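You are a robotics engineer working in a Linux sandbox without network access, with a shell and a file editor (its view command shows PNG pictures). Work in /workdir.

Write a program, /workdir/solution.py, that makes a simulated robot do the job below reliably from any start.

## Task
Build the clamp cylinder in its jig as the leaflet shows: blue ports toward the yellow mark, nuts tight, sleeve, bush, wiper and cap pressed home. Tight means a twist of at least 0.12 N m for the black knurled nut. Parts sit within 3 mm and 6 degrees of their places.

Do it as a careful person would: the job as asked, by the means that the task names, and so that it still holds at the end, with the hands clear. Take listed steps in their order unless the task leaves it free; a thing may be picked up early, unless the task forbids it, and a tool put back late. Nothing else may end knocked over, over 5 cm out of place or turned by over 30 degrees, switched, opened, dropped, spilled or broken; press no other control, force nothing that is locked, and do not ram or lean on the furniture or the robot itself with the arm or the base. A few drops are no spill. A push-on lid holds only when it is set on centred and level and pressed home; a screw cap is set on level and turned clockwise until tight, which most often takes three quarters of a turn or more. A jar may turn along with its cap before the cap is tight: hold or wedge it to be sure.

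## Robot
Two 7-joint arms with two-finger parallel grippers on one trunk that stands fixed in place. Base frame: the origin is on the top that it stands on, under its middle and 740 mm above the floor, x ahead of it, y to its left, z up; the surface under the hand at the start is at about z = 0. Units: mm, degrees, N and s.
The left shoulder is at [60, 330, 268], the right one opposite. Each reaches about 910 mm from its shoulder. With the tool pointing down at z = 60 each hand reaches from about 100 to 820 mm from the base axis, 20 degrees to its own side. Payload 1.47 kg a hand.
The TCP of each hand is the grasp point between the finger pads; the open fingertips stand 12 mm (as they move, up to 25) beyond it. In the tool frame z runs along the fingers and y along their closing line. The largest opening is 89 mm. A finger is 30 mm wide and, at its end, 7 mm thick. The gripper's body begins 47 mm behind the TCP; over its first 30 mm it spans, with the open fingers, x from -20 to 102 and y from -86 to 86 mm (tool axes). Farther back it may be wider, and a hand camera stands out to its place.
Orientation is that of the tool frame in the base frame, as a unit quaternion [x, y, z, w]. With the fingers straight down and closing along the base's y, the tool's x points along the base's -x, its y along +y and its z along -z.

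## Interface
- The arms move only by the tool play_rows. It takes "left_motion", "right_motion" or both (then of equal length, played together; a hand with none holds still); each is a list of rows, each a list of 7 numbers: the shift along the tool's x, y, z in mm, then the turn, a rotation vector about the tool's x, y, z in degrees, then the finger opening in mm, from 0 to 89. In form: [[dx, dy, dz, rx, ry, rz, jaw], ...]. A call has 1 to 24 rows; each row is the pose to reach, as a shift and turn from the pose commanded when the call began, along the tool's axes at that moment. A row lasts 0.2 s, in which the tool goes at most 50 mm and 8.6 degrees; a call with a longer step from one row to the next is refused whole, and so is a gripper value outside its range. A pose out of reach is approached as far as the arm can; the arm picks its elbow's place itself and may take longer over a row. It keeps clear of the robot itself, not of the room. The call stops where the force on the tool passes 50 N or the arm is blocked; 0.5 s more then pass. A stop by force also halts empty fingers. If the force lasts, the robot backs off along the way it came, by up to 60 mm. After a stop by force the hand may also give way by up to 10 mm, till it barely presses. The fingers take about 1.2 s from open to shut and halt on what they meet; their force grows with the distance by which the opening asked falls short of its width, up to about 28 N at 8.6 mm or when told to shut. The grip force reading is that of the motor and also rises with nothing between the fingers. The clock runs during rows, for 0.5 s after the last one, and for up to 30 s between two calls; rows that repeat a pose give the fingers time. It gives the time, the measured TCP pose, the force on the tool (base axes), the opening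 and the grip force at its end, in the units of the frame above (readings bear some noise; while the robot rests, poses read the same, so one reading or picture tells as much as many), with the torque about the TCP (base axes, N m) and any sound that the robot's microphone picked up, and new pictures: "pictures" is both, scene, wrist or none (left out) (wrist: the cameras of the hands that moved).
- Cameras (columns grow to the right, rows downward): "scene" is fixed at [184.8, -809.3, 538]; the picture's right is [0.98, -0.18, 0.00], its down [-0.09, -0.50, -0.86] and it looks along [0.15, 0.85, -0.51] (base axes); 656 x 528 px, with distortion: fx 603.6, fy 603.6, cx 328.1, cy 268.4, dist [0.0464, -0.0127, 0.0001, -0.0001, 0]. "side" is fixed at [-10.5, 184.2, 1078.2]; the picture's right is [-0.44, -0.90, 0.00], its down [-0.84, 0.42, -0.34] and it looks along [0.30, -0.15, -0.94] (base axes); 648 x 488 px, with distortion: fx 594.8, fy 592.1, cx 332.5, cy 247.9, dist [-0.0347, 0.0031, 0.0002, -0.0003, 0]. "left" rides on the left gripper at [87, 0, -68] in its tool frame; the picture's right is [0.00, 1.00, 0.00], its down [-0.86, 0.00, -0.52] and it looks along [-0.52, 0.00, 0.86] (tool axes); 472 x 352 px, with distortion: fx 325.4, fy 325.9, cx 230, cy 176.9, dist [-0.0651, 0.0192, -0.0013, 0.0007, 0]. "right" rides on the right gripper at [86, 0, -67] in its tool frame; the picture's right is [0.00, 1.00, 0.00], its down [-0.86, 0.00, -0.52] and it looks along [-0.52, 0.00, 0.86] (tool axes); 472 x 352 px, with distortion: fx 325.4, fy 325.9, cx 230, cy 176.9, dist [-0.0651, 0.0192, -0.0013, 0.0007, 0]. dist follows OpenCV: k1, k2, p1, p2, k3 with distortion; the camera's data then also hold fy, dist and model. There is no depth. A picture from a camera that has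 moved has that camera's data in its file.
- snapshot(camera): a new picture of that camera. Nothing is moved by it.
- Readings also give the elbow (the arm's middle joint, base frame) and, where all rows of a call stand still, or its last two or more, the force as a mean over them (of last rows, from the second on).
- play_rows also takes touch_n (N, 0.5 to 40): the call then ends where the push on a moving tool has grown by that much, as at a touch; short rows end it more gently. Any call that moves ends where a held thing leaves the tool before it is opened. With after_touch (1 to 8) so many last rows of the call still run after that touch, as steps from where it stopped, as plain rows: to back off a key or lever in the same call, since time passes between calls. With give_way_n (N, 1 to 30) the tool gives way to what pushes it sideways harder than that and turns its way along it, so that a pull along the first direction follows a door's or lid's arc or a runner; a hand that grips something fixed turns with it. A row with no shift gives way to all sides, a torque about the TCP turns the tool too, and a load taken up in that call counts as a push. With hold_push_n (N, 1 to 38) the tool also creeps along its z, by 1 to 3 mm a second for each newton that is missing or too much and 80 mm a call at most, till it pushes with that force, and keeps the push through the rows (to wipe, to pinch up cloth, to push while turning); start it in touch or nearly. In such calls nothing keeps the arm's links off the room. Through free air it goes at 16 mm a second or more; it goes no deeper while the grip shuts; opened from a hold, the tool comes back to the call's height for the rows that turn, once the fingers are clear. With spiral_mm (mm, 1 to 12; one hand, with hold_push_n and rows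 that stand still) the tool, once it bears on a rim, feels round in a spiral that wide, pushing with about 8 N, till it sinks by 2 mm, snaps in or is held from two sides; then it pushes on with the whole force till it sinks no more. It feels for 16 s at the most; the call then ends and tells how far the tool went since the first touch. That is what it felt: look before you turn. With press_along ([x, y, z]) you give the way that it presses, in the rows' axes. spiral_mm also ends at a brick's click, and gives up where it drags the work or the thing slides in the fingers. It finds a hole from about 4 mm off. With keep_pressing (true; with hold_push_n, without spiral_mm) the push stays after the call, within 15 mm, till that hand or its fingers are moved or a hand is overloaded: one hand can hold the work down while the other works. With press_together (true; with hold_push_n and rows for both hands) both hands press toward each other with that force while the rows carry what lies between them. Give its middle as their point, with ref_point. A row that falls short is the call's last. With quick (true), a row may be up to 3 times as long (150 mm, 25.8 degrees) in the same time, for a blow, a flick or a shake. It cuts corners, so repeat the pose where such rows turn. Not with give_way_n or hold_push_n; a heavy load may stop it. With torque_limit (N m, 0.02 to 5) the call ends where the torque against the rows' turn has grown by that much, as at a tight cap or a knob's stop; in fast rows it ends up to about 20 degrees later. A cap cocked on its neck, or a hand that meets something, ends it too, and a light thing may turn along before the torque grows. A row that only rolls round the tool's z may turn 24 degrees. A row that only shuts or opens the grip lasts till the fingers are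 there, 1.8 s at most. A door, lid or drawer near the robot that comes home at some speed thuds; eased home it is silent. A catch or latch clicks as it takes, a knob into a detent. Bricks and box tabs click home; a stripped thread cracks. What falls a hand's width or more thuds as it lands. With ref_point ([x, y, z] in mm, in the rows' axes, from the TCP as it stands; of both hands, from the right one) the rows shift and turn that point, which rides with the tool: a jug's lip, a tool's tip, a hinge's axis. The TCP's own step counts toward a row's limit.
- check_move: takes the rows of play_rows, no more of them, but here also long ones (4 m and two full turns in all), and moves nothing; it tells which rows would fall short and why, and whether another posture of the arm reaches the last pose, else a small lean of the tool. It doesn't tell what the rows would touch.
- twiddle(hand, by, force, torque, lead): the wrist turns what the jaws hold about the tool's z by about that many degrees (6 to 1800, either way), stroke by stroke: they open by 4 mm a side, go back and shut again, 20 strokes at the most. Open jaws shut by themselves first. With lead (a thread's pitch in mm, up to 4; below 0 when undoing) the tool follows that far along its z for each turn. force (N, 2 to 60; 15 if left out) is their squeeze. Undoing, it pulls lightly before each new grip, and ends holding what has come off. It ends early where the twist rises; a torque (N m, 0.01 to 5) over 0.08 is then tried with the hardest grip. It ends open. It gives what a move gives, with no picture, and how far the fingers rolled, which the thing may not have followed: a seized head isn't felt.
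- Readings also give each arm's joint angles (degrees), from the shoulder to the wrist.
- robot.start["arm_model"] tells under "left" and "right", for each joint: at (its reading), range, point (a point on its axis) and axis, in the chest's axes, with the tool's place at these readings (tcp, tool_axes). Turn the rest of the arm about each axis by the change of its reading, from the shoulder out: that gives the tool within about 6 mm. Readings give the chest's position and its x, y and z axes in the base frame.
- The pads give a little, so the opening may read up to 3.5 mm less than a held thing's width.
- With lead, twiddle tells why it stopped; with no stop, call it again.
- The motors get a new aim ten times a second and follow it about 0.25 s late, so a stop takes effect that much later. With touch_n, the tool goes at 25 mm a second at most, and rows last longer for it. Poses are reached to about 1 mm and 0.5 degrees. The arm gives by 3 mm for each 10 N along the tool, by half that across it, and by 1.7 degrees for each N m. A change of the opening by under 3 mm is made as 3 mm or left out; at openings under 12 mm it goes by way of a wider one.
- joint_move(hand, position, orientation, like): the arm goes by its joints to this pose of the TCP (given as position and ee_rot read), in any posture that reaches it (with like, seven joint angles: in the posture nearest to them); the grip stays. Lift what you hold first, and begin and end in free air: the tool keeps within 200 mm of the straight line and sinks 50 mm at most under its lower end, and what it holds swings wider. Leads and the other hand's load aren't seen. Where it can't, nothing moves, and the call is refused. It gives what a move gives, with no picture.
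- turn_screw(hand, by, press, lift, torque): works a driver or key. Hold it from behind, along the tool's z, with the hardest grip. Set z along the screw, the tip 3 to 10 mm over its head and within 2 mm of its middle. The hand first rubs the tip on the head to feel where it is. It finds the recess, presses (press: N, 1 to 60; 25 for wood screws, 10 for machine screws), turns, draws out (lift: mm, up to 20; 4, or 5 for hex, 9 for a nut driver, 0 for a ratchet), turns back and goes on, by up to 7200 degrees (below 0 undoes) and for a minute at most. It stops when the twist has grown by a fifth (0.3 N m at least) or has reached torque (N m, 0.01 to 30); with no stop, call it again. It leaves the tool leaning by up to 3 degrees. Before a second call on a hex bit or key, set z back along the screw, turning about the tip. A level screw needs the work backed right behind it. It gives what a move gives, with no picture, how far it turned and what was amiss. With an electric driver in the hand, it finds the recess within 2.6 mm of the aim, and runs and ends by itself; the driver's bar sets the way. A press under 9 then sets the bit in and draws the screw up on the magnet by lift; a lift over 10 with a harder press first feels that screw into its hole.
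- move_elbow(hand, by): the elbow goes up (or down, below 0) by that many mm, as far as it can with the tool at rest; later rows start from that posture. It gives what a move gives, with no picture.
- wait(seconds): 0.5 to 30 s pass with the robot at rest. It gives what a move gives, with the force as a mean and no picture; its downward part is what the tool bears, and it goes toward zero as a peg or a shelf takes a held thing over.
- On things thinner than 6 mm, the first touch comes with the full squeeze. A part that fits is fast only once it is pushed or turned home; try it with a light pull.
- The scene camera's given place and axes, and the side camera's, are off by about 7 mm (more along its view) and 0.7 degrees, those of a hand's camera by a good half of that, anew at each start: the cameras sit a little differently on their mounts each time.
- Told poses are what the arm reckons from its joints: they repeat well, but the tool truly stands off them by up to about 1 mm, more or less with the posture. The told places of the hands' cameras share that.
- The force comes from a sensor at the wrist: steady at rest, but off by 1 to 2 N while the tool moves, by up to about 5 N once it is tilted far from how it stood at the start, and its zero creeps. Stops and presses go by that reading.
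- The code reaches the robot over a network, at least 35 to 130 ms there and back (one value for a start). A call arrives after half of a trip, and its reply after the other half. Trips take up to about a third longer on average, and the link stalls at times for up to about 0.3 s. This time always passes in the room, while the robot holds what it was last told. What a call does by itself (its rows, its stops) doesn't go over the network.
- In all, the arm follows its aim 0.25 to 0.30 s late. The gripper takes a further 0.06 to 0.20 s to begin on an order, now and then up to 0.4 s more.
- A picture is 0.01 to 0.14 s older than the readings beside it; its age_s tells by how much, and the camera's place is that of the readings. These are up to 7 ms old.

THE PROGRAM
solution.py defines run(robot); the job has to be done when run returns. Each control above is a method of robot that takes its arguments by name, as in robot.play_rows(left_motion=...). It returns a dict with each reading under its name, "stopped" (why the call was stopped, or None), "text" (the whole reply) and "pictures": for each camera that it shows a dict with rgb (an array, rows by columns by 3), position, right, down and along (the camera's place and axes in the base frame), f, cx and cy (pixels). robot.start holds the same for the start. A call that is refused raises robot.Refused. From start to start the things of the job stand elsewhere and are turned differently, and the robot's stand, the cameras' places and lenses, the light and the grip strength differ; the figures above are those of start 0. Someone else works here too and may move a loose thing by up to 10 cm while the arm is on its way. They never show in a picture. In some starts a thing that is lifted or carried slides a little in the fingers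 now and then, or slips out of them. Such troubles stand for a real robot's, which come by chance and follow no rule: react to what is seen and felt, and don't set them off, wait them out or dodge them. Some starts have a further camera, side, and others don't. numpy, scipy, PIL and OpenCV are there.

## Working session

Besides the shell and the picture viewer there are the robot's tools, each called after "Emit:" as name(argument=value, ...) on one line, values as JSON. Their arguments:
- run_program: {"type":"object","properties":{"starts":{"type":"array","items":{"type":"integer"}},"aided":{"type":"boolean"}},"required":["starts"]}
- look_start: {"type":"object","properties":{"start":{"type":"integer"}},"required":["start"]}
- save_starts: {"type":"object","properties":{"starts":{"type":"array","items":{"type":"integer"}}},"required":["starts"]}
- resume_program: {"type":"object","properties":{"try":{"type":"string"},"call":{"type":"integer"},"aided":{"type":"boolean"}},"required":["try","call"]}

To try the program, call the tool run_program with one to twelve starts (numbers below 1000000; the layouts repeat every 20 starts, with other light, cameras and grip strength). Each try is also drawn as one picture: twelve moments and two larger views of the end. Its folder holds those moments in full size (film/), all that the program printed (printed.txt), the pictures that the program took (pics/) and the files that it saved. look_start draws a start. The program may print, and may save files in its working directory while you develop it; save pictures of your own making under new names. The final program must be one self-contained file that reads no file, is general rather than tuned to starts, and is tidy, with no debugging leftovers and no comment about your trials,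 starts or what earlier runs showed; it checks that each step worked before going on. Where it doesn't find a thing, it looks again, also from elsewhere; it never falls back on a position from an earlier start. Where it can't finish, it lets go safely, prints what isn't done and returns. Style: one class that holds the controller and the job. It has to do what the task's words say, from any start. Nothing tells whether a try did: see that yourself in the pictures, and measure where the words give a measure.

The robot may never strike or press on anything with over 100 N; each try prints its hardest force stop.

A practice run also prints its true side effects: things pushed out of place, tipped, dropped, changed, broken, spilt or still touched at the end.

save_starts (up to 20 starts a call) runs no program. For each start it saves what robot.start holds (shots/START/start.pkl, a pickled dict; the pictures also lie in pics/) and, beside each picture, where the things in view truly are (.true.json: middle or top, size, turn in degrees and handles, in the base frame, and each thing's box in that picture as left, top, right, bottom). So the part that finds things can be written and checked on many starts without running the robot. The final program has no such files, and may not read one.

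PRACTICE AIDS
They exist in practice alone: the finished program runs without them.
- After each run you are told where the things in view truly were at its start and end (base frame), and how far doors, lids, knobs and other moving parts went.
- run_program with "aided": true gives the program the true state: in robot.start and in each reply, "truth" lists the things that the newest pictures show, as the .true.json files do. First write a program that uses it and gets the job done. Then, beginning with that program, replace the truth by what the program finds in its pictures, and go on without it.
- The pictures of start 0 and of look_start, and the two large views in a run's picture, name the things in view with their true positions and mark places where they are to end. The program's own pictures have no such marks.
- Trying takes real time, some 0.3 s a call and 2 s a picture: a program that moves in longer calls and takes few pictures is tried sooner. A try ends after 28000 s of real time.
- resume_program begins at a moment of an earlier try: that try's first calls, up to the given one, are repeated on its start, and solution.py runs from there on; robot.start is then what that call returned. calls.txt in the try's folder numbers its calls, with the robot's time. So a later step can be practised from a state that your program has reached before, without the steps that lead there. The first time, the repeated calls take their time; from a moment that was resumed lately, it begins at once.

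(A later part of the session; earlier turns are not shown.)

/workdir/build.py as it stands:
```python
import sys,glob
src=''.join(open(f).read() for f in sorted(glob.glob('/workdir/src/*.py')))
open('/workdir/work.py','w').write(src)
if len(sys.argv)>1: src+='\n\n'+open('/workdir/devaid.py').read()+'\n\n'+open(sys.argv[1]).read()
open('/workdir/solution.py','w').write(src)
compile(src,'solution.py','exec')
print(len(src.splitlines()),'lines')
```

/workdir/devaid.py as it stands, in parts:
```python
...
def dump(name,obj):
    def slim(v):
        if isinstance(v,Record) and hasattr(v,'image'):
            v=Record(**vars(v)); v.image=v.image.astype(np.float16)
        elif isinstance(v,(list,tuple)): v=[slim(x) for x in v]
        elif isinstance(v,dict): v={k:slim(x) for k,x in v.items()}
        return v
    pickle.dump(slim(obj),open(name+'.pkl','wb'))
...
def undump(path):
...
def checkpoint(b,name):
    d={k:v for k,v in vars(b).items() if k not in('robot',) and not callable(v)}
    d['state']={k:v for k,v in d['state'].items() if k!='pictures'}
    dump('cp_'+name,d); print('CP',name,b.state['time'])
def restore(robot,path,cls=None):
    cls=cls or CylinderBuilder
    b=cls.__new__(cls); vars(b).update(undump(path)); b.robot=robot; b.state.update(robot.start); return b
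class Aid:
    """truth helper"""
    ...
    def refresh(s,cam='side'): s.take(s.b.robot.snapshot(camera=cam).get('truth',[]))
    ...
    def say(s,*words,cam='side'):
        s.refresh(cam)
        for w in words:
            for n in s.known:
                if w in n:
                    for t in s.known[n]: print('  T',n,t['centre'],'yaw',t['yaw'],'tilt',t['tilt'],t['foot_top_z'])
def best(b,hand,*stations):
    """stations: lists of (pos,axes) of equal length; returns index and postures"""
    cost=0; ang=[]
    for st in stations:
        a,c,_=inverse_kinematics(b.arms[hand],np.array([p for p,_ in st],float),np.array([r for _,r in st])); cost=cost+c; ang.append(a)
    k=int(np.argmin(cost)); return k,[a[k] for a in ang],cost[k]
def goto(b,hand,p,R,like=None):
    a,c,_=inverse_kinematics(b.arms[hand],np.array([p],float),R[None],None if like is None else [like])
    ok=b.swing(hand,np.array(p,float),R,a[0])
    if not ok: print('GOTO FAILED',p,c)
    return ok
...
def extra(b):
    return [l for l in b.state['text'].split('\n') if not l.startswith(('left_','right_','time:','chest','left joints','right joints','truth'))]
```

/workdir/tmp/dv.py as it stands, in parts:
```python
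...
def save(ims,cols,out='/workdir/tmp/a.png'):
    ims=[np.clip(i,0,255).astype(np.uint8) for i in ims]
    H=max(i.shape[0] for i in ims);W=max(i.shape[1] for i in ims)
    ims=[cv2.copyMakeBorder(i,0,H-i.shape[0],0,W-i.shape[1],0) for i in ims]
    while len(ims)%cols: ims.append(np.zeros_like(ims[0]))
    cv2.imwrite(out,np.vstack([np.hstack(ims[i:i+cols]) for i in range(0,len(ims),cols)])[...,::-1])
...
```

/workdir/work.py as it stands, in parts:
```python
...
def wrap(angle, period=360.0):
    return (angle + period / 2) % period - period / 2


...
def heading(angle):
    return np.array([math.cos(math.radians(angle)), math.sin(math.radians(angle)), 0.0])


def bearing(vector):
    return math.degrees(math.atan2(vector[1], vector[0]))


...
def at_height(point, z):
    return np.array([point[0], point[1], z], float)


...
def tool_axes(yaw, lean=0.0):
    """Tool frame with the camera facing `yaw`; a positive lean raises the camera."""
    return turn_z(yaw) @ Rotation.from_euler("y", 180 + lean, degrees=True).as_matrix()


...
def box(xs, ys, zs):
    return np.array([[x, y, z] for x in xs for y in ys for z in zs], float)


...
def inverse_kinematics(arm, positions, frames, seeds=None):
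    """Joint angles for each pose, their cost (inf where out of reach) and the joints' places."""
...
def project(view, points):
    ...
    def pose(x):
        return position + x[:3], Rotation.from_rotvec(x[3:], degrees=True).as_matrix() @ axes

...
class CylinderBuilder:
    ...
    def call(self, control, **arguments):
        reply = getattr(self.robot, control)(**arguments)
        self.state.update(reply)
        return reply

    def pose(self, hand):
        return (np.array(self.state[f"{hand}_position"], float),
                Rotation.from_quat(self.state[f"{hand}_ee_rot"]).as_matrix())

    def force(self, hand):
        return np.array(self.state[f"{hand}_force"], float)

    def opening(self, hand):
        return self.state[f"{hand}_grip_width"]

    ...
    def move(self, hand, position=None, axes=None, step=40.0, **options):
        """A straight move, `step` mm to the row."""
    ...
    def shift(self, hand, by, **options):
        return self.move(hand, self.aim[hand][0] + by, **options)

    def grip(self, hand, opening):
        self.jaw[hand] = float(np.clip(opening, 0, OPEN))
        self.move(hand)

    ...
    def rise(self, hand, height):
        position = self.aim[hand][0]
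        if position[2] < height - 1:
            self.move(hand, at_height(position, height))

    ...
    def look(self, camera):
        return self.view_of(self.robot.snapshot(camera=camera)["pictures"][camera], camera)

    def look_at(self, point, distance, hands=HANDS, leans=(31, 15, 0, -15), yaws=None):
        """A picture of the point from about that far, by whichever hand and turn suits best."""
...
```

View /workdir/tmp/m0.png

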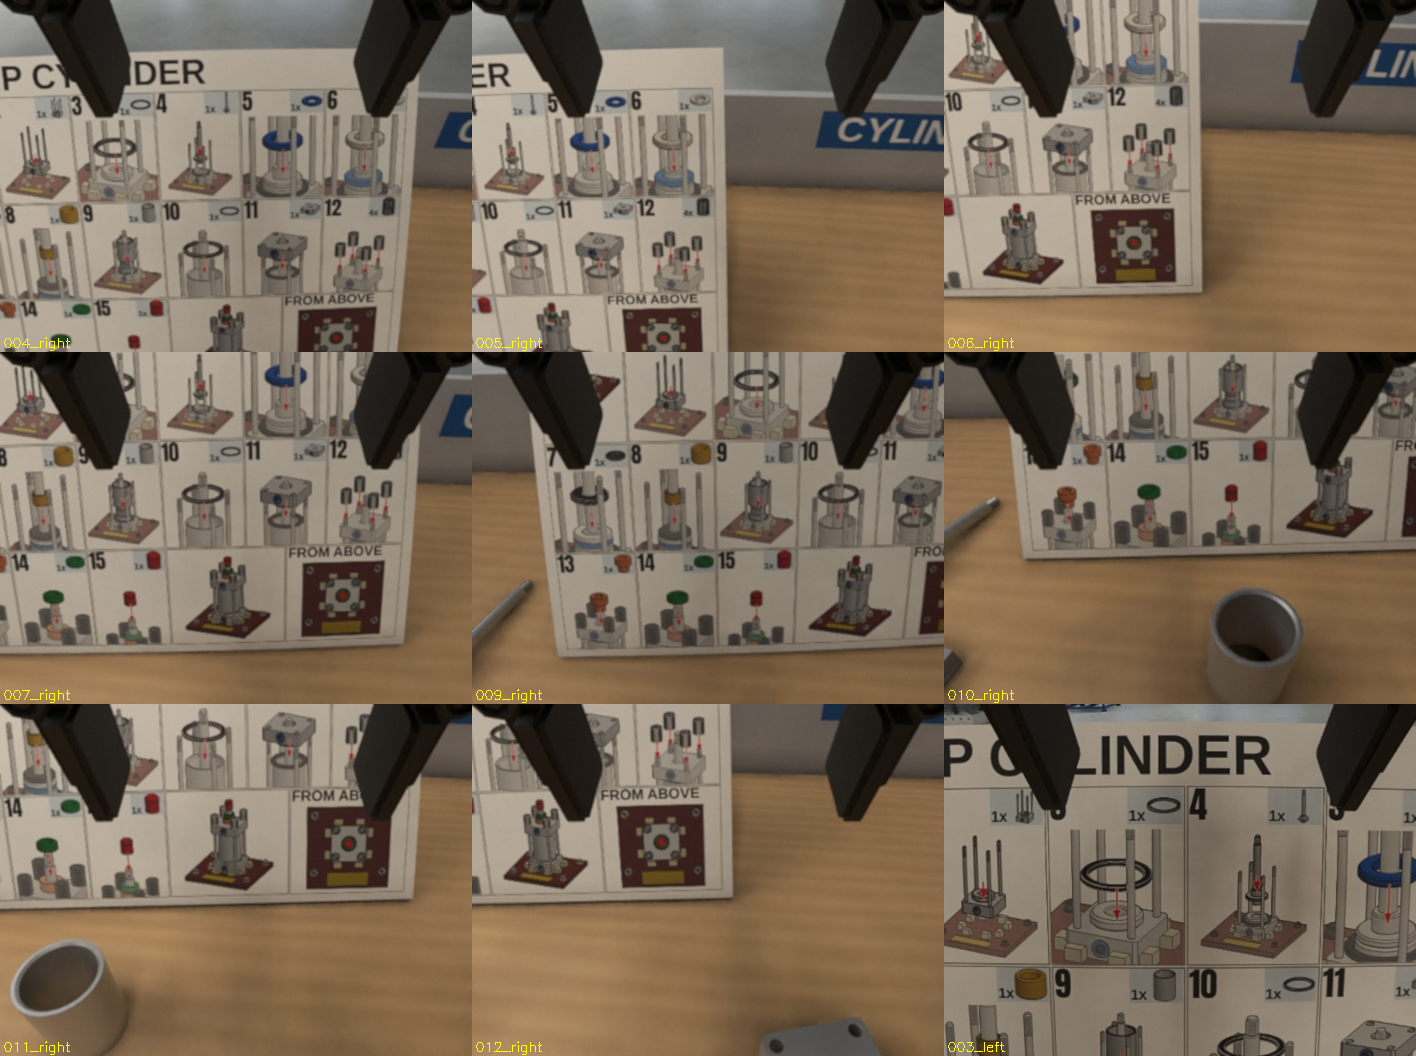

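```bash
cd /workdir && cat > tmp/e2.py <<'E'
def run(robot):
    b=restore(robot,'/workdir/runs/024_start10/cp_nuton.pkl',Dev); A=Aid(b); A.refresh()
    h='right'; J=np.array([399.8,-0.1,0])
    def near(word,p):
        A.refresh(); l=[x for n in A.known if word in n for x in A.known[n]]; return min(l,key=lambda x:np.linalg.norm(np.array(x['centre'])-p))
    def st(tag=''):
        x=extra(b); t=near('nut',T+[0,0,125]); print(tag,b.state['time'],b.pose(h)[0],'yaw',round(bearing(-b.pose(h)[1][:,0])),b.force(h),b.state[h+'_ft_torque'],b.opening(h),t['centre'],t['yaw'],t['tilt'],[y[:300] for y in x])
    T=J+[-22,-22,0]
    b.rise(h,240); b.jaw[h]=26
    k,(a,),c=best(b,h,[(at_height(T,230),tool_axes(y)) for y in (45,225)]); y=(45,225)[k]
    goto(b,h,at_height(T,230),tool_axes(y),a); b.move(h,at_height(T,180)); b.look(h); b.move(h,at_height(T,150),step=5,touch_n=4); st('down'); b.look(h); checkpoint(b,'nutgrip')
    for i in range(3):
        r=b.call('twiddle',hand=h,by=360,force=15,torque=0.2,lead=1); st('tw'); print([k for k in r]) if i==0 else 0
    b.look(h); dump('views',b.log)
E
python3 build.py tmp/e2.py
```

```text
713 lines
```

Emit:
resume_program(try="024_start10", call=331, aided=true)

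```text
start 10: the program ran to its end; ended at 408 s after 15 calls; force stops 0; side effects: none; picture: runs/025_start10/film.png
truly, at the start (base frame, mm): end cover middle [452.0, 128.0, 59.0], turned 139.0 degrees; piston rod middle [331.0, 156.0, 64.0], turned -71.0 degrees; black gasket middle [462.0, 361.0, 28.0], turned -88.0 degrees; black gasket middle [465.0, 277.0, 28.0], turned -88.0 degrees; blue piston seal middle [372.0, 358.0, 29.0], turned -88.0 degrees; white guide ring middle [375.0, 274.0, 29.0], turned -88.0 degrees; dark piston plate middle [552.0, 364.0, 29.0], turned -88.0 degrees; cylinder barrel middle [275.0, 46.0, 28.0], turned -5.0 degrees; rod cover middle [542.0, -100.0, 14.0], turned 158.0 degrees; brass cushion sleeve middle [536.0, 8.0, 7.0], turned -136.0 degrees; bronze rod bush middle [301.0, -88.0, 12.0], turned -131.0 degrees; green wiper ring middle [491.0, -300.0, 30.0], turned -96.0 degrees; red thread cap middle [227.0, -317.0, 9.0], turned -56.0 degrees; black knurled nut middle [228.0, -24.0, 8.0], turned -36.0 degrees; black knurled nut middle [447.0, -150.0, 8.0], turned 141.0 degrees; black knurled nut middle [405.0, -247.0, 26.0], turned 114.0 degrees
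truly, at the end (base frame, mm): end cover middle [400.0, 0.0, 69.0], turned -90.0 degrees; piston rod middle [400.0, 0.0, 91.0], turned -41.0 degrees; black gasket middle [400.0, 0.0, 92.0], turned -91.0 degrees; black gasket middle [400.0, 0.0, 32.0], turned -89.0 degrees; cylinder barrel middle [400.0, 0.0, 62.0], turned 56.0 degrees; rod cover middle [400.0, 0.0, 99.0], turned -90.0 degrees; bronze rod bush middle [301.0, -88.0, 12.0], turned -131.0 degrees; green wiper ring middle [491.0, -300.0, 30.0], turned -96.0 degrees; red thread cap middle [227.0, -317.0, 9.0], turned -56.0 degrees; black knurled nut middle [378.0, -22.0, 125.0], turned -67.0 degrees; black knurled nut middle [447.0, -150.0, 8.0], turned 141.0 degrees; black knurled nut middle [405.0, -247.0, 26.0], turned 114.0 degrees; black knurled nut middle [222.0, -208.0, 8.0], turned -21.0 degrees; grey parts board middle [464.0, -272.0, 14.0], turned -96.0 degrees; leaflet middle [726.0, 84.0, 133.0], turned -89.0 degrees; grey parts board middle [458.0, 319.0, 13.0], turned -88.0 degrees
down 323.3 [377.4 -21.7 150.2] yaw -135 [0.  0.3 0.1] [-0.05, 0.0, 0.0] 25.7 [378.0, -22.0, 128.0] -59.0 0 []
CP nutgrip 323.3
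tw 351.8 [377.6 -21.6 149. ] yaw -135 [-0.2  0.2  0.3] [-0.04, -0.03, 0.01] 24.5 [378.0, -22.0, 127.0] -60.0 0 ['fingers rolled: 360.0', 'strokes: 4']
['stopped', 'text', 'time', 'left_position', 'left_ee_rot', 'left_force', 'left_mean force', 'left_ft_torque', 'left_grip_width', 'left_grasp_force', 'left_joint angles', 'left_elbow', 'right_position', 'right_ee_rot', 'right_force', 'right_mean force', 'right_ft_torque', 'right_grip_width', 'right_grasp_force', 'right_joint angles', 'right_elbow', 'chest position', 'chest axes', 'fingers rolled', 'strokes', 'truth', 'pictures']
tw 379.6 [377.5 -22.2 147.3] yaw -135 [-0.2  0.1  0.2] [-0.02, -0.03, 0.0] 24.0 [378.0, -22.0, 126.0] -67.0 0 ['fingers rolled: 360.0', 'strokes: 4']
tw 407.7 [377.4 -22.9 146.3] yaw -135 [-0.2  0.2  0.2] [-0.04, -0.02, 0.01] 24.0 [378.0, -22.0, 125.0] -67.0 0 ['fingers rolled: 360.0', 'strokes: 4']
```

```bash
cd /workdir && tail -3 runs/025_start10/calls.txt; cat > tmp/e2.py <<'E'
def run(robot):
    b=restore(robot,'/workdir/runs/025_start10/cp_nutgrip.pkl',Dev); A=Aid(b); A.refresh()
    h='right'; J=np.array([399.8,-0.1,0])
    def near(word,p):
        A.refresh(); l=[x for n in A.known if word in n for x in A.known[n]]; return min(l,key=lambda x:np.linalg.norm(np.array(x['centre'])-p))
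    def st(tag=''):
        x=extra(b); t=near('nut',T+[0,0,125]); print(tag,b.state['time'],b.pose(h)[0],'yaw',round(bearing(-b.pose(h)[1][:,0])),b.force(h),b.state[h+'_ft_torque'],b.opening(h),t['centre'],t['yaw'],t['tilt'],[y[:300] for y in x])
    T=J+[-22,-22,0]
    b.aim[h]=(at_height(T,147),tool_axes(225))
    print(b.state[h+'_joint angles'])
    b.call('play_rows',right_motion=[[0,0,0,0,0,-20*k,21] for k in (1,2,3)]); st('back')
    for i in range(5):
        rows=[[0,0,0,0,0,0,13]]+[[0,0,0.33*k/5,0,0,24*k,13] for k in range(1,6)]+[[0,0,.33,0,0,120,13]]*(1+i%2)+[[0,0,.33,0,0,120,21]]+[[0,0,.33,0,0,24*k,21] for k in range(4,-1,-1)]
        b.call('play_rows',right_motion=rows,torque_limit=0.08); st('stroke')
        if b.state['stopped']: break
    b.call('play_rows',right_motion=[[0,0,0,0,0,20*k,21] for k in (1,2,3)]); st('mid')
    for i in range(3):
        r=b.call('twiddle',hand=h,by=360,force=15,torque=0.2,lead=1); st('tw'); print(r['stopped'])
        if r['stopped'] or r['fingers rolled']<340: break
    b.look(h); checkpoint(b,'tight'); dump('views',b.log)
E
python3 build.py tmp/e2.py
```

```text
344 407.7 s twiddle
345 407.7 s snapshot
346 407.8 s snapshot
719 lines
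```

Emit:
resume_program(try="025_start10", call=346, aided=true)

```text
start 10: the program ran to its end; ended at 485 s after 20 calls; force stops 0; side effects: none; picture: runs/026_start10/film.png
truly, at the start (base frame, mm): end cover middle [452.0, 128.0, 59.0], turned 139.0 degrees; piston rod middle [331.0, 156.0, 64.0], turned -71.0 degrees; black gasket middle [462.0, 361.0, 28.0], turned -88.0 degrees; black gasket middle [465.0, 277.0, 28.0], turned -88.0 degrees; blue piston seal middle [372.0, 358.0, 29.0], turned -88.0 degrees; white guide ring middle [375.0, 274.0, 29.0], turned -88.0 degrees; dark piston plate middle [552.0, 364.0, 29.0], turned -88.0 degrees; cylinder barrel middle [275.0, 46.0, 28.0], turned -5.0 degrees; rod cover middle [542.0, -100.0, 14.0], turned 158.0 degrees; brass cushion sleeve middle [536.0, 8.0, 7.0], turned -136.0 degrees; bronze rod bush middle [301.0, -88.0, 12.0], turned -131.0 degrees; green wiper ring middle [491.0, -300.0, 30.0], turned -96.0 degrees; red thread cap middle [227.0, -317.0, 9.0], turned -56.0 degrees; black knurled nut middle [228.0, -24.0, 8.0], turned -36.0 degrees; black knurled nut middle [447.0, -150.0, 8.0], turned 141.0 degrees; black knurled nut middle [405.0, -247.0, 26.0], turned 114.0 degrees
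truly, at the end (base frame, mm): end cover middle [400.0, 0.0, 69.0], turned -90.0 degrees; piston rod middle [400.0, 0.0, 91.0], turned -42.0 degrees; black gasket middle [400.0, 0.0, 93.0], turned -91.0 degrees; black gasket middle [400.0, 0.0, 32.0], turned -89.0 degrees; cylinder barrel middle [400.0, 0.0, 62.0], turned 55.0 degrees; rod cover middle [400.0, 0.0, 100.0], turned -90.0 degrees; bronze rod bush middle [301.0, -88.0, 12.0], turned -131.0 degrees; green wiper ring middle [491.0, -300.0, 30.0], turned -96.0 degrees; red thread cap middle [227.0, -317.0, 9.0], turned -56.0 degrees; black knurled nut middle [378.0, -22.0, 122.0], turned -115.0 degrees; black knurled nut middle [447.0, -150.0, 8.0], turned 141.0 degrees; black knurled nut middle [405.0, -247.0, 26.0], turned 114.0 degrees; black knurled nut middle [222.0, -208.0, 8.0], turned -21.0 degrees; grey parts board middle [464.0, -272.0, 14.0], turned -96.0 degrees; leaflet middle [726.0, 84.0, 133.0], turned -89.0 degrees; grey parts board middle [458.0, 319.0, 13.0], turned -88.0 degrees
[25.7, 0.8, 18.6, 130.8, -1.1, 48.0, 0.0]
back 409.0 [377.5 -22.6 145.2] yaw -75 [-0.2  0.3  0.5] [-0.06, -0.02, 0.01] 21.1 [378.0, -22.0, 125.0] -67.0 0 []
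stroke 412.6 [377.8 -22.9 144.7] yaw -75 [0.  0.3 0.3] [-0.06, 0.01, 0.01] 20.9 [378.0, -22.0, 125.0] 174.0 0 []
stroke 417.4 [377.7 -23.4 144.2] yaw -75 [-0.4  0.4  0.2] [-0.07, -0.06, 0.0] 21.1 [378.0, -22.0, 124.0] 54.0 0 []
stroke 421.6 [377.1 -22.4 143.8] yaw -75 [-0.1  0.3  0.5] [-0.04, -0.01, 0.01] 21.1 [378.0, -22.0, 124.0] -67.0 0 []
stroke 425.5 [377.7 -22.8 144.5] yaw -75 [0.  0.1 0.6] [-0.02, 0.0, 0.01] 20.9 [378.0, -22.0, 124.0] 175.0 0 []
stroke 429.7 [377.8 -23.  143.7] yaw -75 [-0.5  0.4  0.5] [-0.06, -0.06, 0.01] 21.1 [378.0, -22.0, 123.0] 54.0 0 []
mid 430.9 [377.5 -22.6 143.6] yaw -135 [-0.1  0.2  0.5] [-0.03, -0.02, 0.01] 21.1 [378.0, -22.0, 123.0] 54.0 0 []
tw 459.0 [377.6 -22.8 142.3] yaw -135 [-0.4  0.6  0.6] [-0.09, -0.06, 0.0] 24.0 [378.0, -22.0, 122.0] 66.0 0 ['fingers rolled: 360.0', 'strokes: 4']
None
tw 484.5 [376.9 -22.3 141.5] yaw -94 [-0.2  0.5  0.1] [-0.07, -0.03, 0.01] 24.0 [378.0, -22.0, 122.0] -115.0 0 ['fingers rolled: 191.0', 'strokes: 4', 'stopped: the twist at the wrist rose to the torque asked for']
the twist at the wrist rose to the torque asked for
CP tight 484.5
```

```bash
cd /workdir
tail -1 runs/026_start10/calls.txt; cat > tmp/e2.py <<'E'
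def run(robot):
    b=restore(robot,'/workdir/runs/026_start10/cp_tight.pkl',Dev); A=Aid(b); A.refresh(); A.refresh('scene')
    h='right'; J=np.array([399.8,-0.1,0]); b.aim[h]=b.pose(h)
    def near(word,p):
        A.refresh(); l=[x for n in A.known if word in n for x in A.known[n]]; return min(l,key=lambda x:np.linalg.norm(np.array(x['centre'])-p))
    def st(tag=''):
        x=extra(b); t=near('nut',b.pose(h)[0]); print(tag,b.state['time'],b.pose(h)[0],b.force(h),b.opening(h),t['centre'],t['yaw'],t['tilt'],[y[:60] for y in x])
    A.say('rod cover')
    b.rise(h,240)
    t=near('nut',[222,-208,8]); c=np.array(t['centre']); yaw=t["yaw"]-90
    # both ends of the nut
    for y in (yaw,yaw+180):
        b.look_at(c,170,[h],leans=(-10,-5),yaws=[y])
    b.jaw[h]=32; R=tool_axes(yaw,-30); off=np.array([7,0,18.0]); p=c-R@off
    tips=p+box((-15,15),[0],[25.3])@R.T; print('tips',tips[:,2]); p[2]+=1.5-tips[:,2].min(); off=R.T@(c-p); print(off)
    goto(b,h,at_height(p,150),R); b.move(h,p+[0,0,20]); b.look(h); b.move(h,p,step=5,touch_n=4); b.look(h); b.grip(h,0); st('shut'); b.rise(h,220); b.look(h)
    T=J+[22,-22,0]
    ys=np.arange(0,360,15); L=60
    a,cs,_=inverse_kinematics(b.arms[h],np.array([at_height(T,145)-tool_axes(y,L)@off for y in ys]),np.array([tool_axes(y,L) for y in ys])); print(dict(zip(ys.tolist(),cs.round(1).tolist())))
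    k=int(np.argmin(cs+[0 if abs(wrap(y-135))<50 else 99 for y in ys])); R=tool_axes(ys[k],L); p=at_height(T,137)-R@off; print(ys[k],a[k])
    goto(b,h,p+[0,0,80],R,a[k]); st('over'); b.look(h); b.move(h,p+[0,0,6]); st('near'); b.look(h); checkpoint(b,'nutnear')
    b.move(h,p-[0,0,11],step=1,touch_n=3); st('touch'); b.look(h)
    b.grip(h,22); st('open'); b.look(h); b.shift(h,[0,0,80]); b.look(h); st('up'); checkpoint(b,'nuton')
    k,(a,),c=best(b,h,[(at_height(T,230),tool_axes(y)) for y in (135,315)]); y=(135,315)[k]
    goto(b,h,at_height(T,230),tool_axes(y),a); b.move(h,at_height(T,180)); b.look(h); b.move(h,at_height(T,149),step=5,touch_n=4); st('down')
    b.call('play_rows',right_motion=[[0,0,0,0,0,-20*k,21] for k in (1,2,3)]); st('back')
    for i in range(24):
        rows=[[0,0,0,0,0,0,13]]+[[0,0,0.33*k/5,0,0,24*k,13] for k in range(1,6)]+[[0,0,.33,0,0,120,21]]+[[0,0,.33,0,0,24*k,21] for k in range(4,-1,-1)]
        b.call('play_rows',right_motion=rows,torque_limit=0.05)
        if i%4==0 or b.state['stopped']: st('stroke %d'%i); print(b.state['right_ft_torque'])
        if b.state['stopped']: break
    A.say('rod cover'); checkpoint(b,'snug')
    dump('views',b.log)
E
python3 build.py tmp/e2.py
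```

```text
366 484.6 s snapshot
732 lines
```

Emit:
resume_program(try="026_start10", call=366, aided=true)

```text
start 10: the program ran to its end; ended at 530 s after 46 calls; force stops 0; side effects: none; picture: runs/027_start10/film.png
truly, at the start (base frame, mm): end cover middle [452.0, 128.0, 59.0], turned 139.0 degrees; piston rod middle [331.0, 156.0, 64.0], turned -71.0 degrees; black gasket middle [462.0, 361.0, 28.0], turned -88.0 degrees; black gasket middle [465.0, 277.0, 28.0], turned -88.0 degrees; blue piston seal middle [372.0, 358.0, 29.0], turned -88.0 degrees; white guide ring middle [375.0, 274.0, 29.0], turned -88.0 degrees; dark piston plate middle [552.0, 364.0, 29.0], turned -88.0 degrees; cylinder barrel middle [275.0, 46.0, 28.0], turned -5.0 degrees; rod cover middle [542.0, -100.0, 14.0], turned 158.0 degrees; brass cushion sleeve middle [536.0, 8.0, 7.0], turned -136.0 degrees; bronze rod bush middle [301.0, -88.0, 12.0], turned -131.0 degrees; green wiper ring middle [491.0, -300.0, 30.0], turned -96.0 degrees; red thread cap middle [227.0, -317.0, 9.0], turned -56.0 degrees; black knurled nut middle [228.0, -24.0, 8.0], turned -36.0 degrees; black knurled nut middle [447.0, -150.0, 8.0], turned 141.0 degrees; black knurled nut middle [405.0, -247.0, 26.0], turned 114.0 degrees
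truly, at the end (base frame, mm): end cover middle [400.0, 0.0, 69.0], turned -90.0 degrees; piston rod middle [400.0, 0.0, 91.0], turned -42.0 degrees; black gasket middle [400.0, 0.0, 93.0], turned -90.0 degrees; black gasket middle [400.0, 0.0, 32.0], turned -89.0 degrees; cylinder barrel middle [400.0, 0.0, 62.0], turned 56.0 degrees; rod cover middle [400.0, 0.0, 100.0], turned -90.0 degrees; bronze rod bush middle [301.0, -88.0, 12.0], turned -131.0 degrees; green wiper ring middle [491.0, -300.0, 30.0], turned -96.0 degrees; red thread cap middle [227.0, -317.0, 9.0], turned -56.0 degrees; black knurled nut middle [378.0, -22.0, 122.0], turned -115.0 degrees; black knurled nut middle [447.0, -150.0, 8.0], turned 141.0 degrees; black knurled nut middle [405.0, -247.0, 26.0], turned 114.0 degrees; black knurled nut middle [398.0, -48.0, 17.0], turned 7.0 degrees; grey parts board middle [464.0, -272.0, 14.0], turned -96.0 degrees; leaflet middle [726.0, 84.0, 133.0], turned -89.0 degrees; grey parts board middle [458.0, 319.0, 13.0], turned -88.0 degrees
  T rod cover [400.0, 0.0, 100.0] yaw -90.0 tilt 3 [84.0, 115.0]
tips [12.7 -2.3]
[ 8.9 -0.  21.3]
shut 494.5 [ 223.4 -205.5   31.3] [-1.3  0.3  2.5] 15.1 [223.0, -206.0, 8.0] -20.0 90 []
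{0: 0.3, 15: inf, 30: inf, 45: inf, 60: inf, 75: 0.3, 90: 0.3, 105: 0.3, 120: 0.3, 135: 0.3, 150: 0.4, 165: 0.5, 180: 0.6, 195: 0.8, 210: 1.5, 225: 0.4, 240: 0.9, 255: 0.7, 270: 0.5, 285: 0.4, 300: 0.4, 315: 0.3, 330: 0.3, 345: 0.3}
90 [ 63.   52.1  -8.9  64.5 -26.  114.2 144.8]
over 500.8 [421.6   0.5 219.7] [-4.2  0.1  0. ] 15.1 [422.0, -24.0, 219.0] 109.0 179 []
near 501.9 [423.2   1.5 165.8] [-9.2 -2.8 43.8] 15.1 [423.0, -22.0, 165.0] 109.0 178 []
CP nutnear 501.9
touch 503.1 [422.2   0.8 165.7] [-3.5  0.5  1.1] 15.1 [422.0, -23.0, 165.0] 109.0 179 ['stopped in row 3 (right hand): the force on the tool changed']
open 504.3 [422.    0.2 165.8] [-2.7  0.6  1.1] 22.1 [378.0, -22.0, 122.0] -115.0 0 []
up 505.4 [421.2   0.  245.7] [-4.3  0.  -0.3] 22.1 [378.0, -22.0, 122.0] -115.0 0 []
CP nuton 505.4
down 510.4 [421.7 -22.  149. ] [-0.1  0.5  1. ] 22.1 [378.0, -22.0, 122.0] -115.0 0 []
back 511.6 [421.5 -22.1 148.9] [0.1 0.3 0.7] 22.1 [378.0, -22.0, 122.0] -115.0 0 []
stroke 0 516.0 [421.7 -22.2 148.5] [0.1 0.3 0.9] 21.1 [378.0, -22.0, 122.0] -115.0 0 []
[-0.05, 0.02, 0.01]
stroke 4 529.4 [421.3 -22.4 147.5] [-0.1  0.6  0.8] 13.2 [378.0, -22.0, 122.0] -115.0 0 ['stopped in row 4 (right hand): the torque grew by the amount']
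[-0.1, -0.02, 0.01]
  T rod cover [400.0, 0.0, 100.0] yaw -90.0 tilt 3 [84.0, 116.0]
CP snug 529.4
```

```bash
cd /workdir && sed -i 's/wrap(y-135))<50/wrap(y-315))<50/; s/torque_limit=0.05/torque_limit=0.08/' tmp/e2.py && python3 build.py tmp/e2.py
```

```text
732 lines
```

Emit:
resume_program(try="026_start10", call=366, aided=true)

```text
start 10: the program ran to its end; ended at 605 s after 69 calls; force stops 0; side effects: none; picture: runs/028_start10/film.png
truly, at the start (base frame, mm): end cover middle [452.0, 128.0, 59.0], turned 139.0 degrees; piston rod middle [331.0, 156.0, 64.0], turned -71.0 degrees; black gasket middle [462.0, 361.0, 28.0], turned -88.0 degrees; black gasket middle [465.0, 277.0, 28.0], turned -88.0 degrees; blue piston seal middle [372.0, 358.0, 29.0], turned -88.0 degrees; white guide ring middle [375.0, 274.0, 29.0], turned -88.0 degrees; dark piston plate middle [552.0, 364.0, 29.0], turned -88.0 degrees; cylinder barrel middle [275.0, 46.0, 28.0], turned -5.0 degrees; rod cover middle [542.0, -100.0, 14.0], turned 158.0 degrees; brass cushion sleeve middle [536.0, 8.0, 7.0], turned -136.0 degrees; bronze rod bush middle [301.0, -88.0, 12.0], turned -131.0 degrees; green wiper ring middle [491.0, -300.0, 30.0], turned -96.0 degrees; red thread cap middle [227.0, -317.0, 9.0], turned -56.0 degrees; black knurled nut middle [228.0, -24.0, 8.0], turned -36.0 degrees; black knurled nut middle [447.0, -150.0, 8.0], turned 141.0 degrees; black knurled nut middle [405.0, -247.0, 26.0], turned 114.0 degrees
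truly, at the end (base frame, mm): end cover middle [400.0, 0.0, 69.0], turned -90.0 degrees; piston rod middle [400.0, 1.0, 91.0], turned -42.0 degrees; black gasket middle [400.0, 0.0, 32.0], turned -89.0 degrees; cylinder barrel middle [400.0, 1.0, 62.0], turned 56.0 degrees; rod cover middle [400.0, 0.0, 100.0], turned -90.0 degrees; bronze rod bush middle [301.0, -88.0, 12.0], turned -131.0 degrees; green wiper ring middle [491.0, -300.0, 30.0], turned -96.0 degrees; red thread cap middle [227.0, -317.0, 9.0], turned -56.0 degrees; black knurled nut middle [378.0, -22.0, 122.0], turned -114.0 degrees; black knurled nut middle [447.0, -150.0, 8.0], turned 141.0 degrees; black knurled nut middle [405.0, -247.0, 26.0], turned 114.0 degrees; black knurled nut middle [422.0, -22.0, 124.0], turned 49.0 degrees; grey parts board middle [464.0, -272.0, 14.0], turned -96.0 degrees; leaflet middle [726.0, 84.0, 133.0], turned -89.0 degrees; grey parts board middle [458.0, 319.0, 13.0], turned -88.0 degrees
  T rod cover [400.0, 0.0, 100.0] yaw -90.0 tilt 3 [84.0, 115.0]
tips [12.7 -2.3]
[ 8.9 -0.  21.3]
shut 493.3 [ 222.5 -204.7   30.9] [-1.4  0.8  1.3] 15.6 [221.0, -208.0, 8.0] -19.0 90 []
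{0: 0.3, 15: inf, 30: inf, 45: inf, 60: inf, 75: 0.3, 90: 0.3, 105: 0.3, 120: 0.3, 135: 0.3, 150: 0.4, 165: 0.5, 180: 0.6, 195: 0.8, 210: 1.5, 225: 0.4, 240: 0.9, 255: 0.7, 270: 0.5, 285: 0.4, 300: 0.4, 315: 0.3, 330: 0.3, 345: 0.3}
345 [  15.8   48.     8.6   71.9   29.   109.3 -143.4]
over 498.9 [443.9 -27.7 219.6] [ 2.5 -0.2  0.7] 15.6 [422.0, -22.0, 216.0] -4.0 179 []
near 500.1 [443.1 -27.7 146. ] [ 2.3 -0.3  0.5] 15.6 [421.0, -22.0, 142.0] -4.0 179 []
CP nutnear 500.1
touch 504.1 [443.9 -27.3 130.6] [ 2.7 -0.3  0.7] 15.6 [422.0, -21.0, 127.0] -4.0 179 ['stopped in row 17 (right hand): the force on the tool change']
open 505.2 [443.8 -27.3 130.6] [ 2.5 -0.1  0.7] 21.6 [421.0, -22.0, 123.0] 1.0 177 []
up 506.3 [443.7 -28.4 210.8] [2.7 0.  0.3] 21.6 [421.0, -22.0, 123.0] 1.0 177 []
CP nuton 506.3
down 514.5 [421.3 -22.  149.1] [0.  0.3 0.4] 21.6 [421.0, -22.0, 123.0] 1.0 177 []
back 515.7 [421.  -21.9 149.5] [-0.3  0.5  0.6] 21.6 [421.0, -22.0, 123.0] 1.0 177 []
stroke 0 519.4 [421.4 -21.8 148.7] [-0.1  0.4  0.7] 21.1 [421.0, -22.0, 123.0] -127.0 177 []
[-0.06, -0.01, 0.01]
stroke 4 534.7 [421.2 -21.6 147.8] [-0.3  0.7  0.6] 21.1 [422.0, -22.0, 123.0] 123.0 177 []
[-0.11, -0.04, 0.01]
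stroke 8 550.0 [422.  -22.4 146.2] [-0.3  0.6  0.7] 21.1 [422.0, -22.0, 123.0] 8.0 176 []
[-0.09, -0.06, 0.01]
stroke 12 564.7 [421.7 -22.6 144.8] [0.  0.5 0.8] 21.1 [422.0, -22.0, 124.0] -113.0 176 []
[-0.08, 0.0, 0.01]
stroke 16 578.7 [421.8 -22.1 143.5] [-0.2  0.3  0.9] 21.1 [422.0, -22.0, 124.0] 144.0 176 []
[-0.05, -0.04, 0.0]
stroke 20 593.7 [422.2 -22.5 142.4] [-0.3  0.5  0.5] 21.1 [422.0, -22.0, 124.0] 27.0 176 []
[-0.09, -0.05, 0.0]
  T rod cover [400.0, 0.0, 100.0] yaw -90.0 tilt 5 [83.0, 117.0]
CP snug 604.5
```

```bash
cd /workdir/tmp && cat > a.py <<'E'
from dv import *
vs=undump('/workdir/runs/028_start10/views.pkl')
ims=[]
for v in vs[:5]:
    t=min([t for t in v.truth if 'nut' in t['name']],key=lambda t:np.linalg.norm(np.array(t['centre'])-v.tool[0]))
    p=project(v,t['centre']).round().astype(int); print(t['centre'],t['yaw'],p,np.linalg.norm(v.origin-t['centre']))
    im=np.pad(v.image,((60,60),(60,60),(0,0)))[p[1]+15:p[1]+105,p[0]+15:p[0]+105][::-1,::-1]
    ims.append(cv2.resize(255*(np.clip(im,0,255)/255)**0.5,None,fx=4,fy=4,interpolation=cv2.INTER_CUBIC))
save(ims,3)
E
python3 a.py
```

```text
[222.0, -208.0, 8.0] -21.0 [234 153] 166.70649478442402
[222.0, -208.0, 8.0] -21.0 [239 182] 123.18080845660818
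[222.0, -208.0, 8.0] -21.0 [239 234] 115.09027544089632
[221.0, -209.0, 198.0] -19.0 [237 234] 116.13138050835423
[422.0, -22.0, 216.0] -4.0 [236 234] 115.44884627514345
```

View /workdir/tmp/a.png

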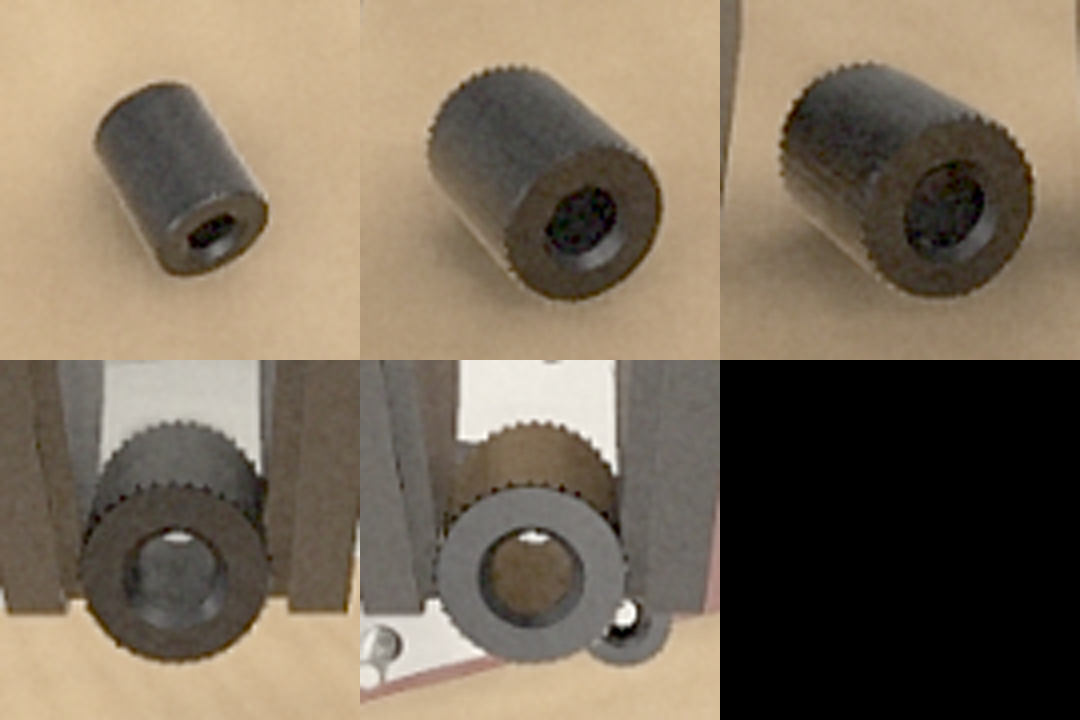

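```bash
cd /workdir/tmp && cat > a.py <<'E'
from dv import *
ims=[]
for f,ks in (('024',(0,1,2,3,4,7)),('025',(0,1)),('026',(0,)),('028',(5,6,9))):
  vs=undump(f'/workdir/runs/{f}_start10/views.pkl')
  for k in ks:
    if k>=len(vs): continue
    v=vs[k]
    t=min([t for t in v.truth if 'nut' in t['name']],key=lambda t:np.linalg.norm(np.array(t['centre'])-v.tool[0]))
    p=project(v,t['centre']).round().astype(int); print(t['centre'],t['yaw'],p,np.linalg.norm(v.origin-t['centre']))
    im=np.pad(v.image,((60,60),(60,60),(0,0)))[p[1]+15:p[1]+105,p[0]+15:p[0]+105][::-1,::-1]
    ims.append(cv2.resize(255*(np.clip(im,0,255)/255)**0.5,None,fx=4,fy=4,interpolation=cv2.INTER_CUBIC))
save(ims,4)
E
python3 a.py
```

```text
[228.0, -24.0, 8.0] -36.0 [236 226] 135.91833951671066
[228.0, -24.0, 8.0] -36.0 [237 260] 121.16114651115362
[228.0, -25.0, 202.0] 148.0 [236 262] 120.31585302629027
[377.0, -22.0, 218.0] -59.0 [237 259] 120.47781980974199
[378.0, -22.0, 144.0] -59.0 [238 260] 120.58256945387876
[378.0, -22.0, 128.0] -59.0 [237 342] 160.00929234466656
[378.0, -22.0, 128.0] -59.0 [235 201] 144.50019118425922
[378.0, -22.0, 128.0] -59.0 [239 249] 121.54574590499186
[378.0, -22.0, 122.0] -115.0 [239 254] 119.6575276449217
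[421.0, -22.0, 142.0] -4.0 [237 234] 115.87079985455537
[422.0, -21.0, 127.0] -4.0 [238 233] 115.51251853692273
[421.0, -22.0, 123.0] 1.0 [236 196] 149.26067225125928
```

View /workdir/tmp/a.png

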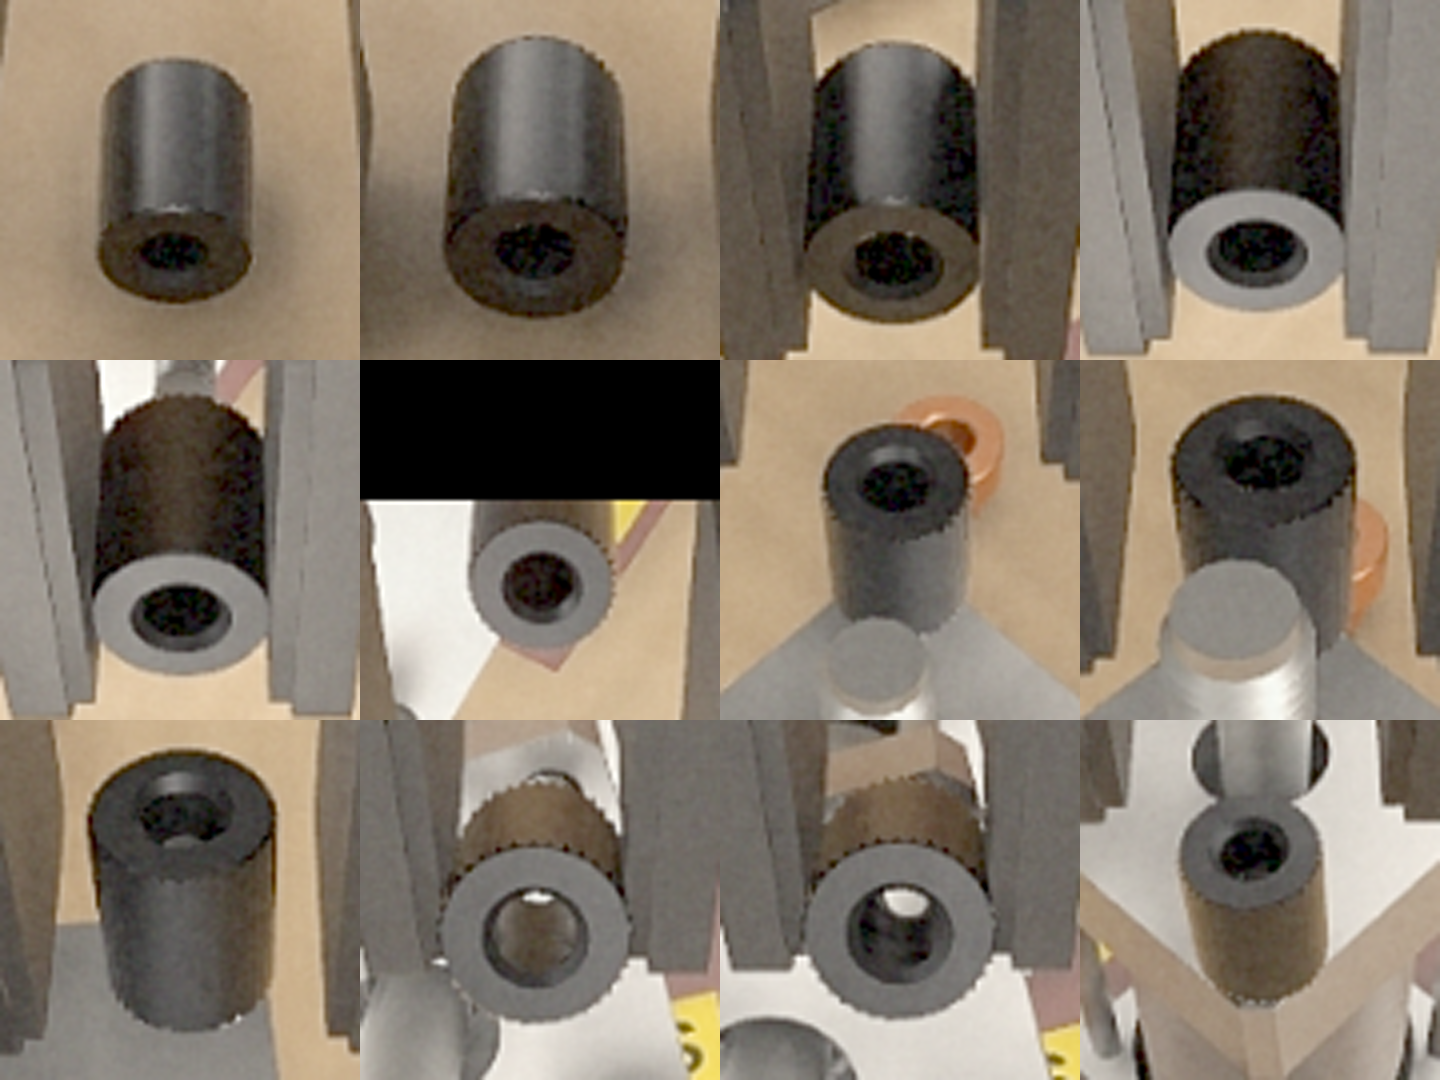

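```bash
cd /workdir && cat > tmp/e2.py <<'E'
def run(robot):
    b=restore(robot,'/workdir/runs/022_start10/cp_rodcover.pkl',Dev); A=Aid(b); A.refresh(); A.refresh('scene')
    h='right'; J=np.array([399.8,-0.1,0]); b.aim[h]=b.pose(h)
    def near(word,p):
        A.refresh(); l=[x for n in A.known if word in n for x in A.known[n]]; return min(l,key=lambda x:np.linalg.norm(np.array(x['centre'])-p))
    def st(tag=''):
        x=extra(b); t=near('nut',b.pose(h)[0]); print(tag,b.state['time'],b.pose(h)[0],b.force(h),b.opening(h),t['centre'],t['yaw'],t['tilt'],[y[:60] for y in x])
    b.rise(h,240)
    c=np.array([222,-208,8.]); yaw=-111-20
    b.jaw[h]=32; R=tool_axes(yaw,0); off=np.array([-3,0,18.5]); p=c-R@off
    goto(b,h,at_height(p,150),R); b.move(h,p+[0,0,20]); b.look(h); b.move(h,p,step=5,touch_n=4); b.grip(h,0); st('shut'); b.rise(h,220); b.look(h)
    T=J+[22,-22,0]
    R=tool_axes(300,90); p=at_height(T,137)-R@off
    goto(b,h,p+[0,0,80],R); st('over'); b.move(h,p+[0,0,6]); st('near'); checkpoint(b,'nutnear')
    for z in (6,8,9,10):
        b.move(h,p-[0,0,z],step=1); st('low')
    b.grip(h,22); st('open'); b.shift(h,[0,0,80]); st('up'); checkpoint(b,'nuton')
    dump('views',b.log)
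E
python3 build.py tmp/e2.py
```

```text
717 lines
```

Emit:
resume_program(try="022_start10", call=304, aided=true)

```text
start 10: the program ran to its end; ended at 316 s after 27 calls; force stops 0; side effects: cyl nut3 is still touched; picture: runs/029_start10/film.png
truly, at the start (base frame, mm): end cover middle [452.0, 128.0, 59.0], turned 139.0 degrees; piston rod middle [331.0, 156.0, 64.0], turned -71.0 degrees; black gasket middle [462.0, 361.0, 28.0], turned -88.0 degrees; black gasket middle [465.0, 277.0, 28.0], turned -88.0 degrees; blue piston seal middle [372.0, 358.0, 29.0], turned -88.0 degrees; white guide ring middle [375.0, 274.0, 29.0], turned -88.0 degrees; dark piston plate middle [552.0, 364.0, 29.0], turned -88.0 degrees; cylinder barrel middle [275.0, 46.0, 28.0], turned -5.0 degrees; rod cover middle [542.0, -100.0, 14.0], turned 158.0 degrees; brass cushion sleeve middle [536.0, 8.0, 7.0], turned -136.0 degrees; bronze rod bush middle [301.0, -88.0, 12.0], turned -131.0 degrees; green wiper ring middle [491.0, -300.0, 30.0], turned -96.0 degrees; red thread cap middle [227.0, -317.0, 9.0], turned -56.0 degrees; black knurled nut middle [228.0, -24.0, 8.0], turned -36.0 degrees; black knurled nut middle [447.0, -150.0, 8.0], turned 141.0 degrees; black knurled nut middle [405.0, -247.0, 26.0], turned 114.0 degrees
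truly, at the end (base frame, mm): end cover middle [400.0, 0.0, 69.0], turned -90.0 degrees; piston rod middle [400.0, 0.0, 91.0], turned -40.0 degrees; black gasket middle [400.0, 0.0, 32.0], turned -89.0 degrees; cylinder barrel middle [400.0, 0.0, 62.0], turned 55.0 degrees; rod cover middle [400.0, 0.0, 99.0], turned -90.0 degrees; bronze rod bush middle [301.0, -88.0, 12.0], turned -131.0 degrees; green wiper ring middle [491.0, -300.0, 30.0], turned -96.0 degrees; red thread cap middle [227.0, -317.0, 9.0], turned -56.0 degrees; black knurled nut middle [228.0, -24.0, 8.0], turned -36.0 degrees; black knurled nut middle [447.0, -150.0, 8.0], turned 141.0 degrees; black knurled nut middle [405.0, -247.0, 26.0], turned 114.0 degrees; black knurled nut middle [422.0, -22.0, 207.0], turned -60.0 degrees; grey parts board middle [464.0, -272.0, 14.0], turned -96.0 degrees; leaflet middle [726.0, 84.0, 133.0], turned -89.0 degrees; grey parts board middle [458.0, 319.0, 13.0], turned -88.0 degrees
shut 300.8 [ 224.3 -205.7   26.8] [-0.3  0.1  0.2] 24.7 [222.0, -208.0, 8.0] 13.0 90 []
over 307.1 [431.5 -38.5 219.7] [ 2.5 -1.7 -2.5] 24.7 [422.0, -22.0, 217.0] -59.0 134 []
near 308.1 [432.1 -37.9 146.8] [ 2.9 -1.6 -2.1] 24.7 [422.0, -21.0, 143.0] -60.0 134 []
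CP nutnear 308.1
low 311.1 [432.5 -36.4 136.7] [4.4 1.  3. ] 24.7 [423.0, -20.0, 134.0] -60.0 133 []
low 312.1 [432.3 -36.6 134.6] [4.3 0.7 2.7] 24.7 [423.0, -20.0, 131.0] -60.0 133 []
low 312.9 [432.6 -36.3 134.1] [4.2 0.5 3. ] 24.7 [423.0, -20.0, 131.0] -60.0 133 []
low 313.7 [430.6 -36.6 131.3] [ 2.   0.5 -1.5] 24.7 [421.0, -20.0, 128.0] -60.0 134 []
open 315.0 [430.8 -37.3 130.1] [ 2.1  0.4 -2.3] 24.7 [421.0, -21.0, 127.0] -60.0 134 []
up 316.0 [431.2 -38.7 210.4] [ 2.7 -1.5 -2.5] 24.7 [422.0, -22.0, 207.0] -60.0 134 []
CP nuton 316.0
```

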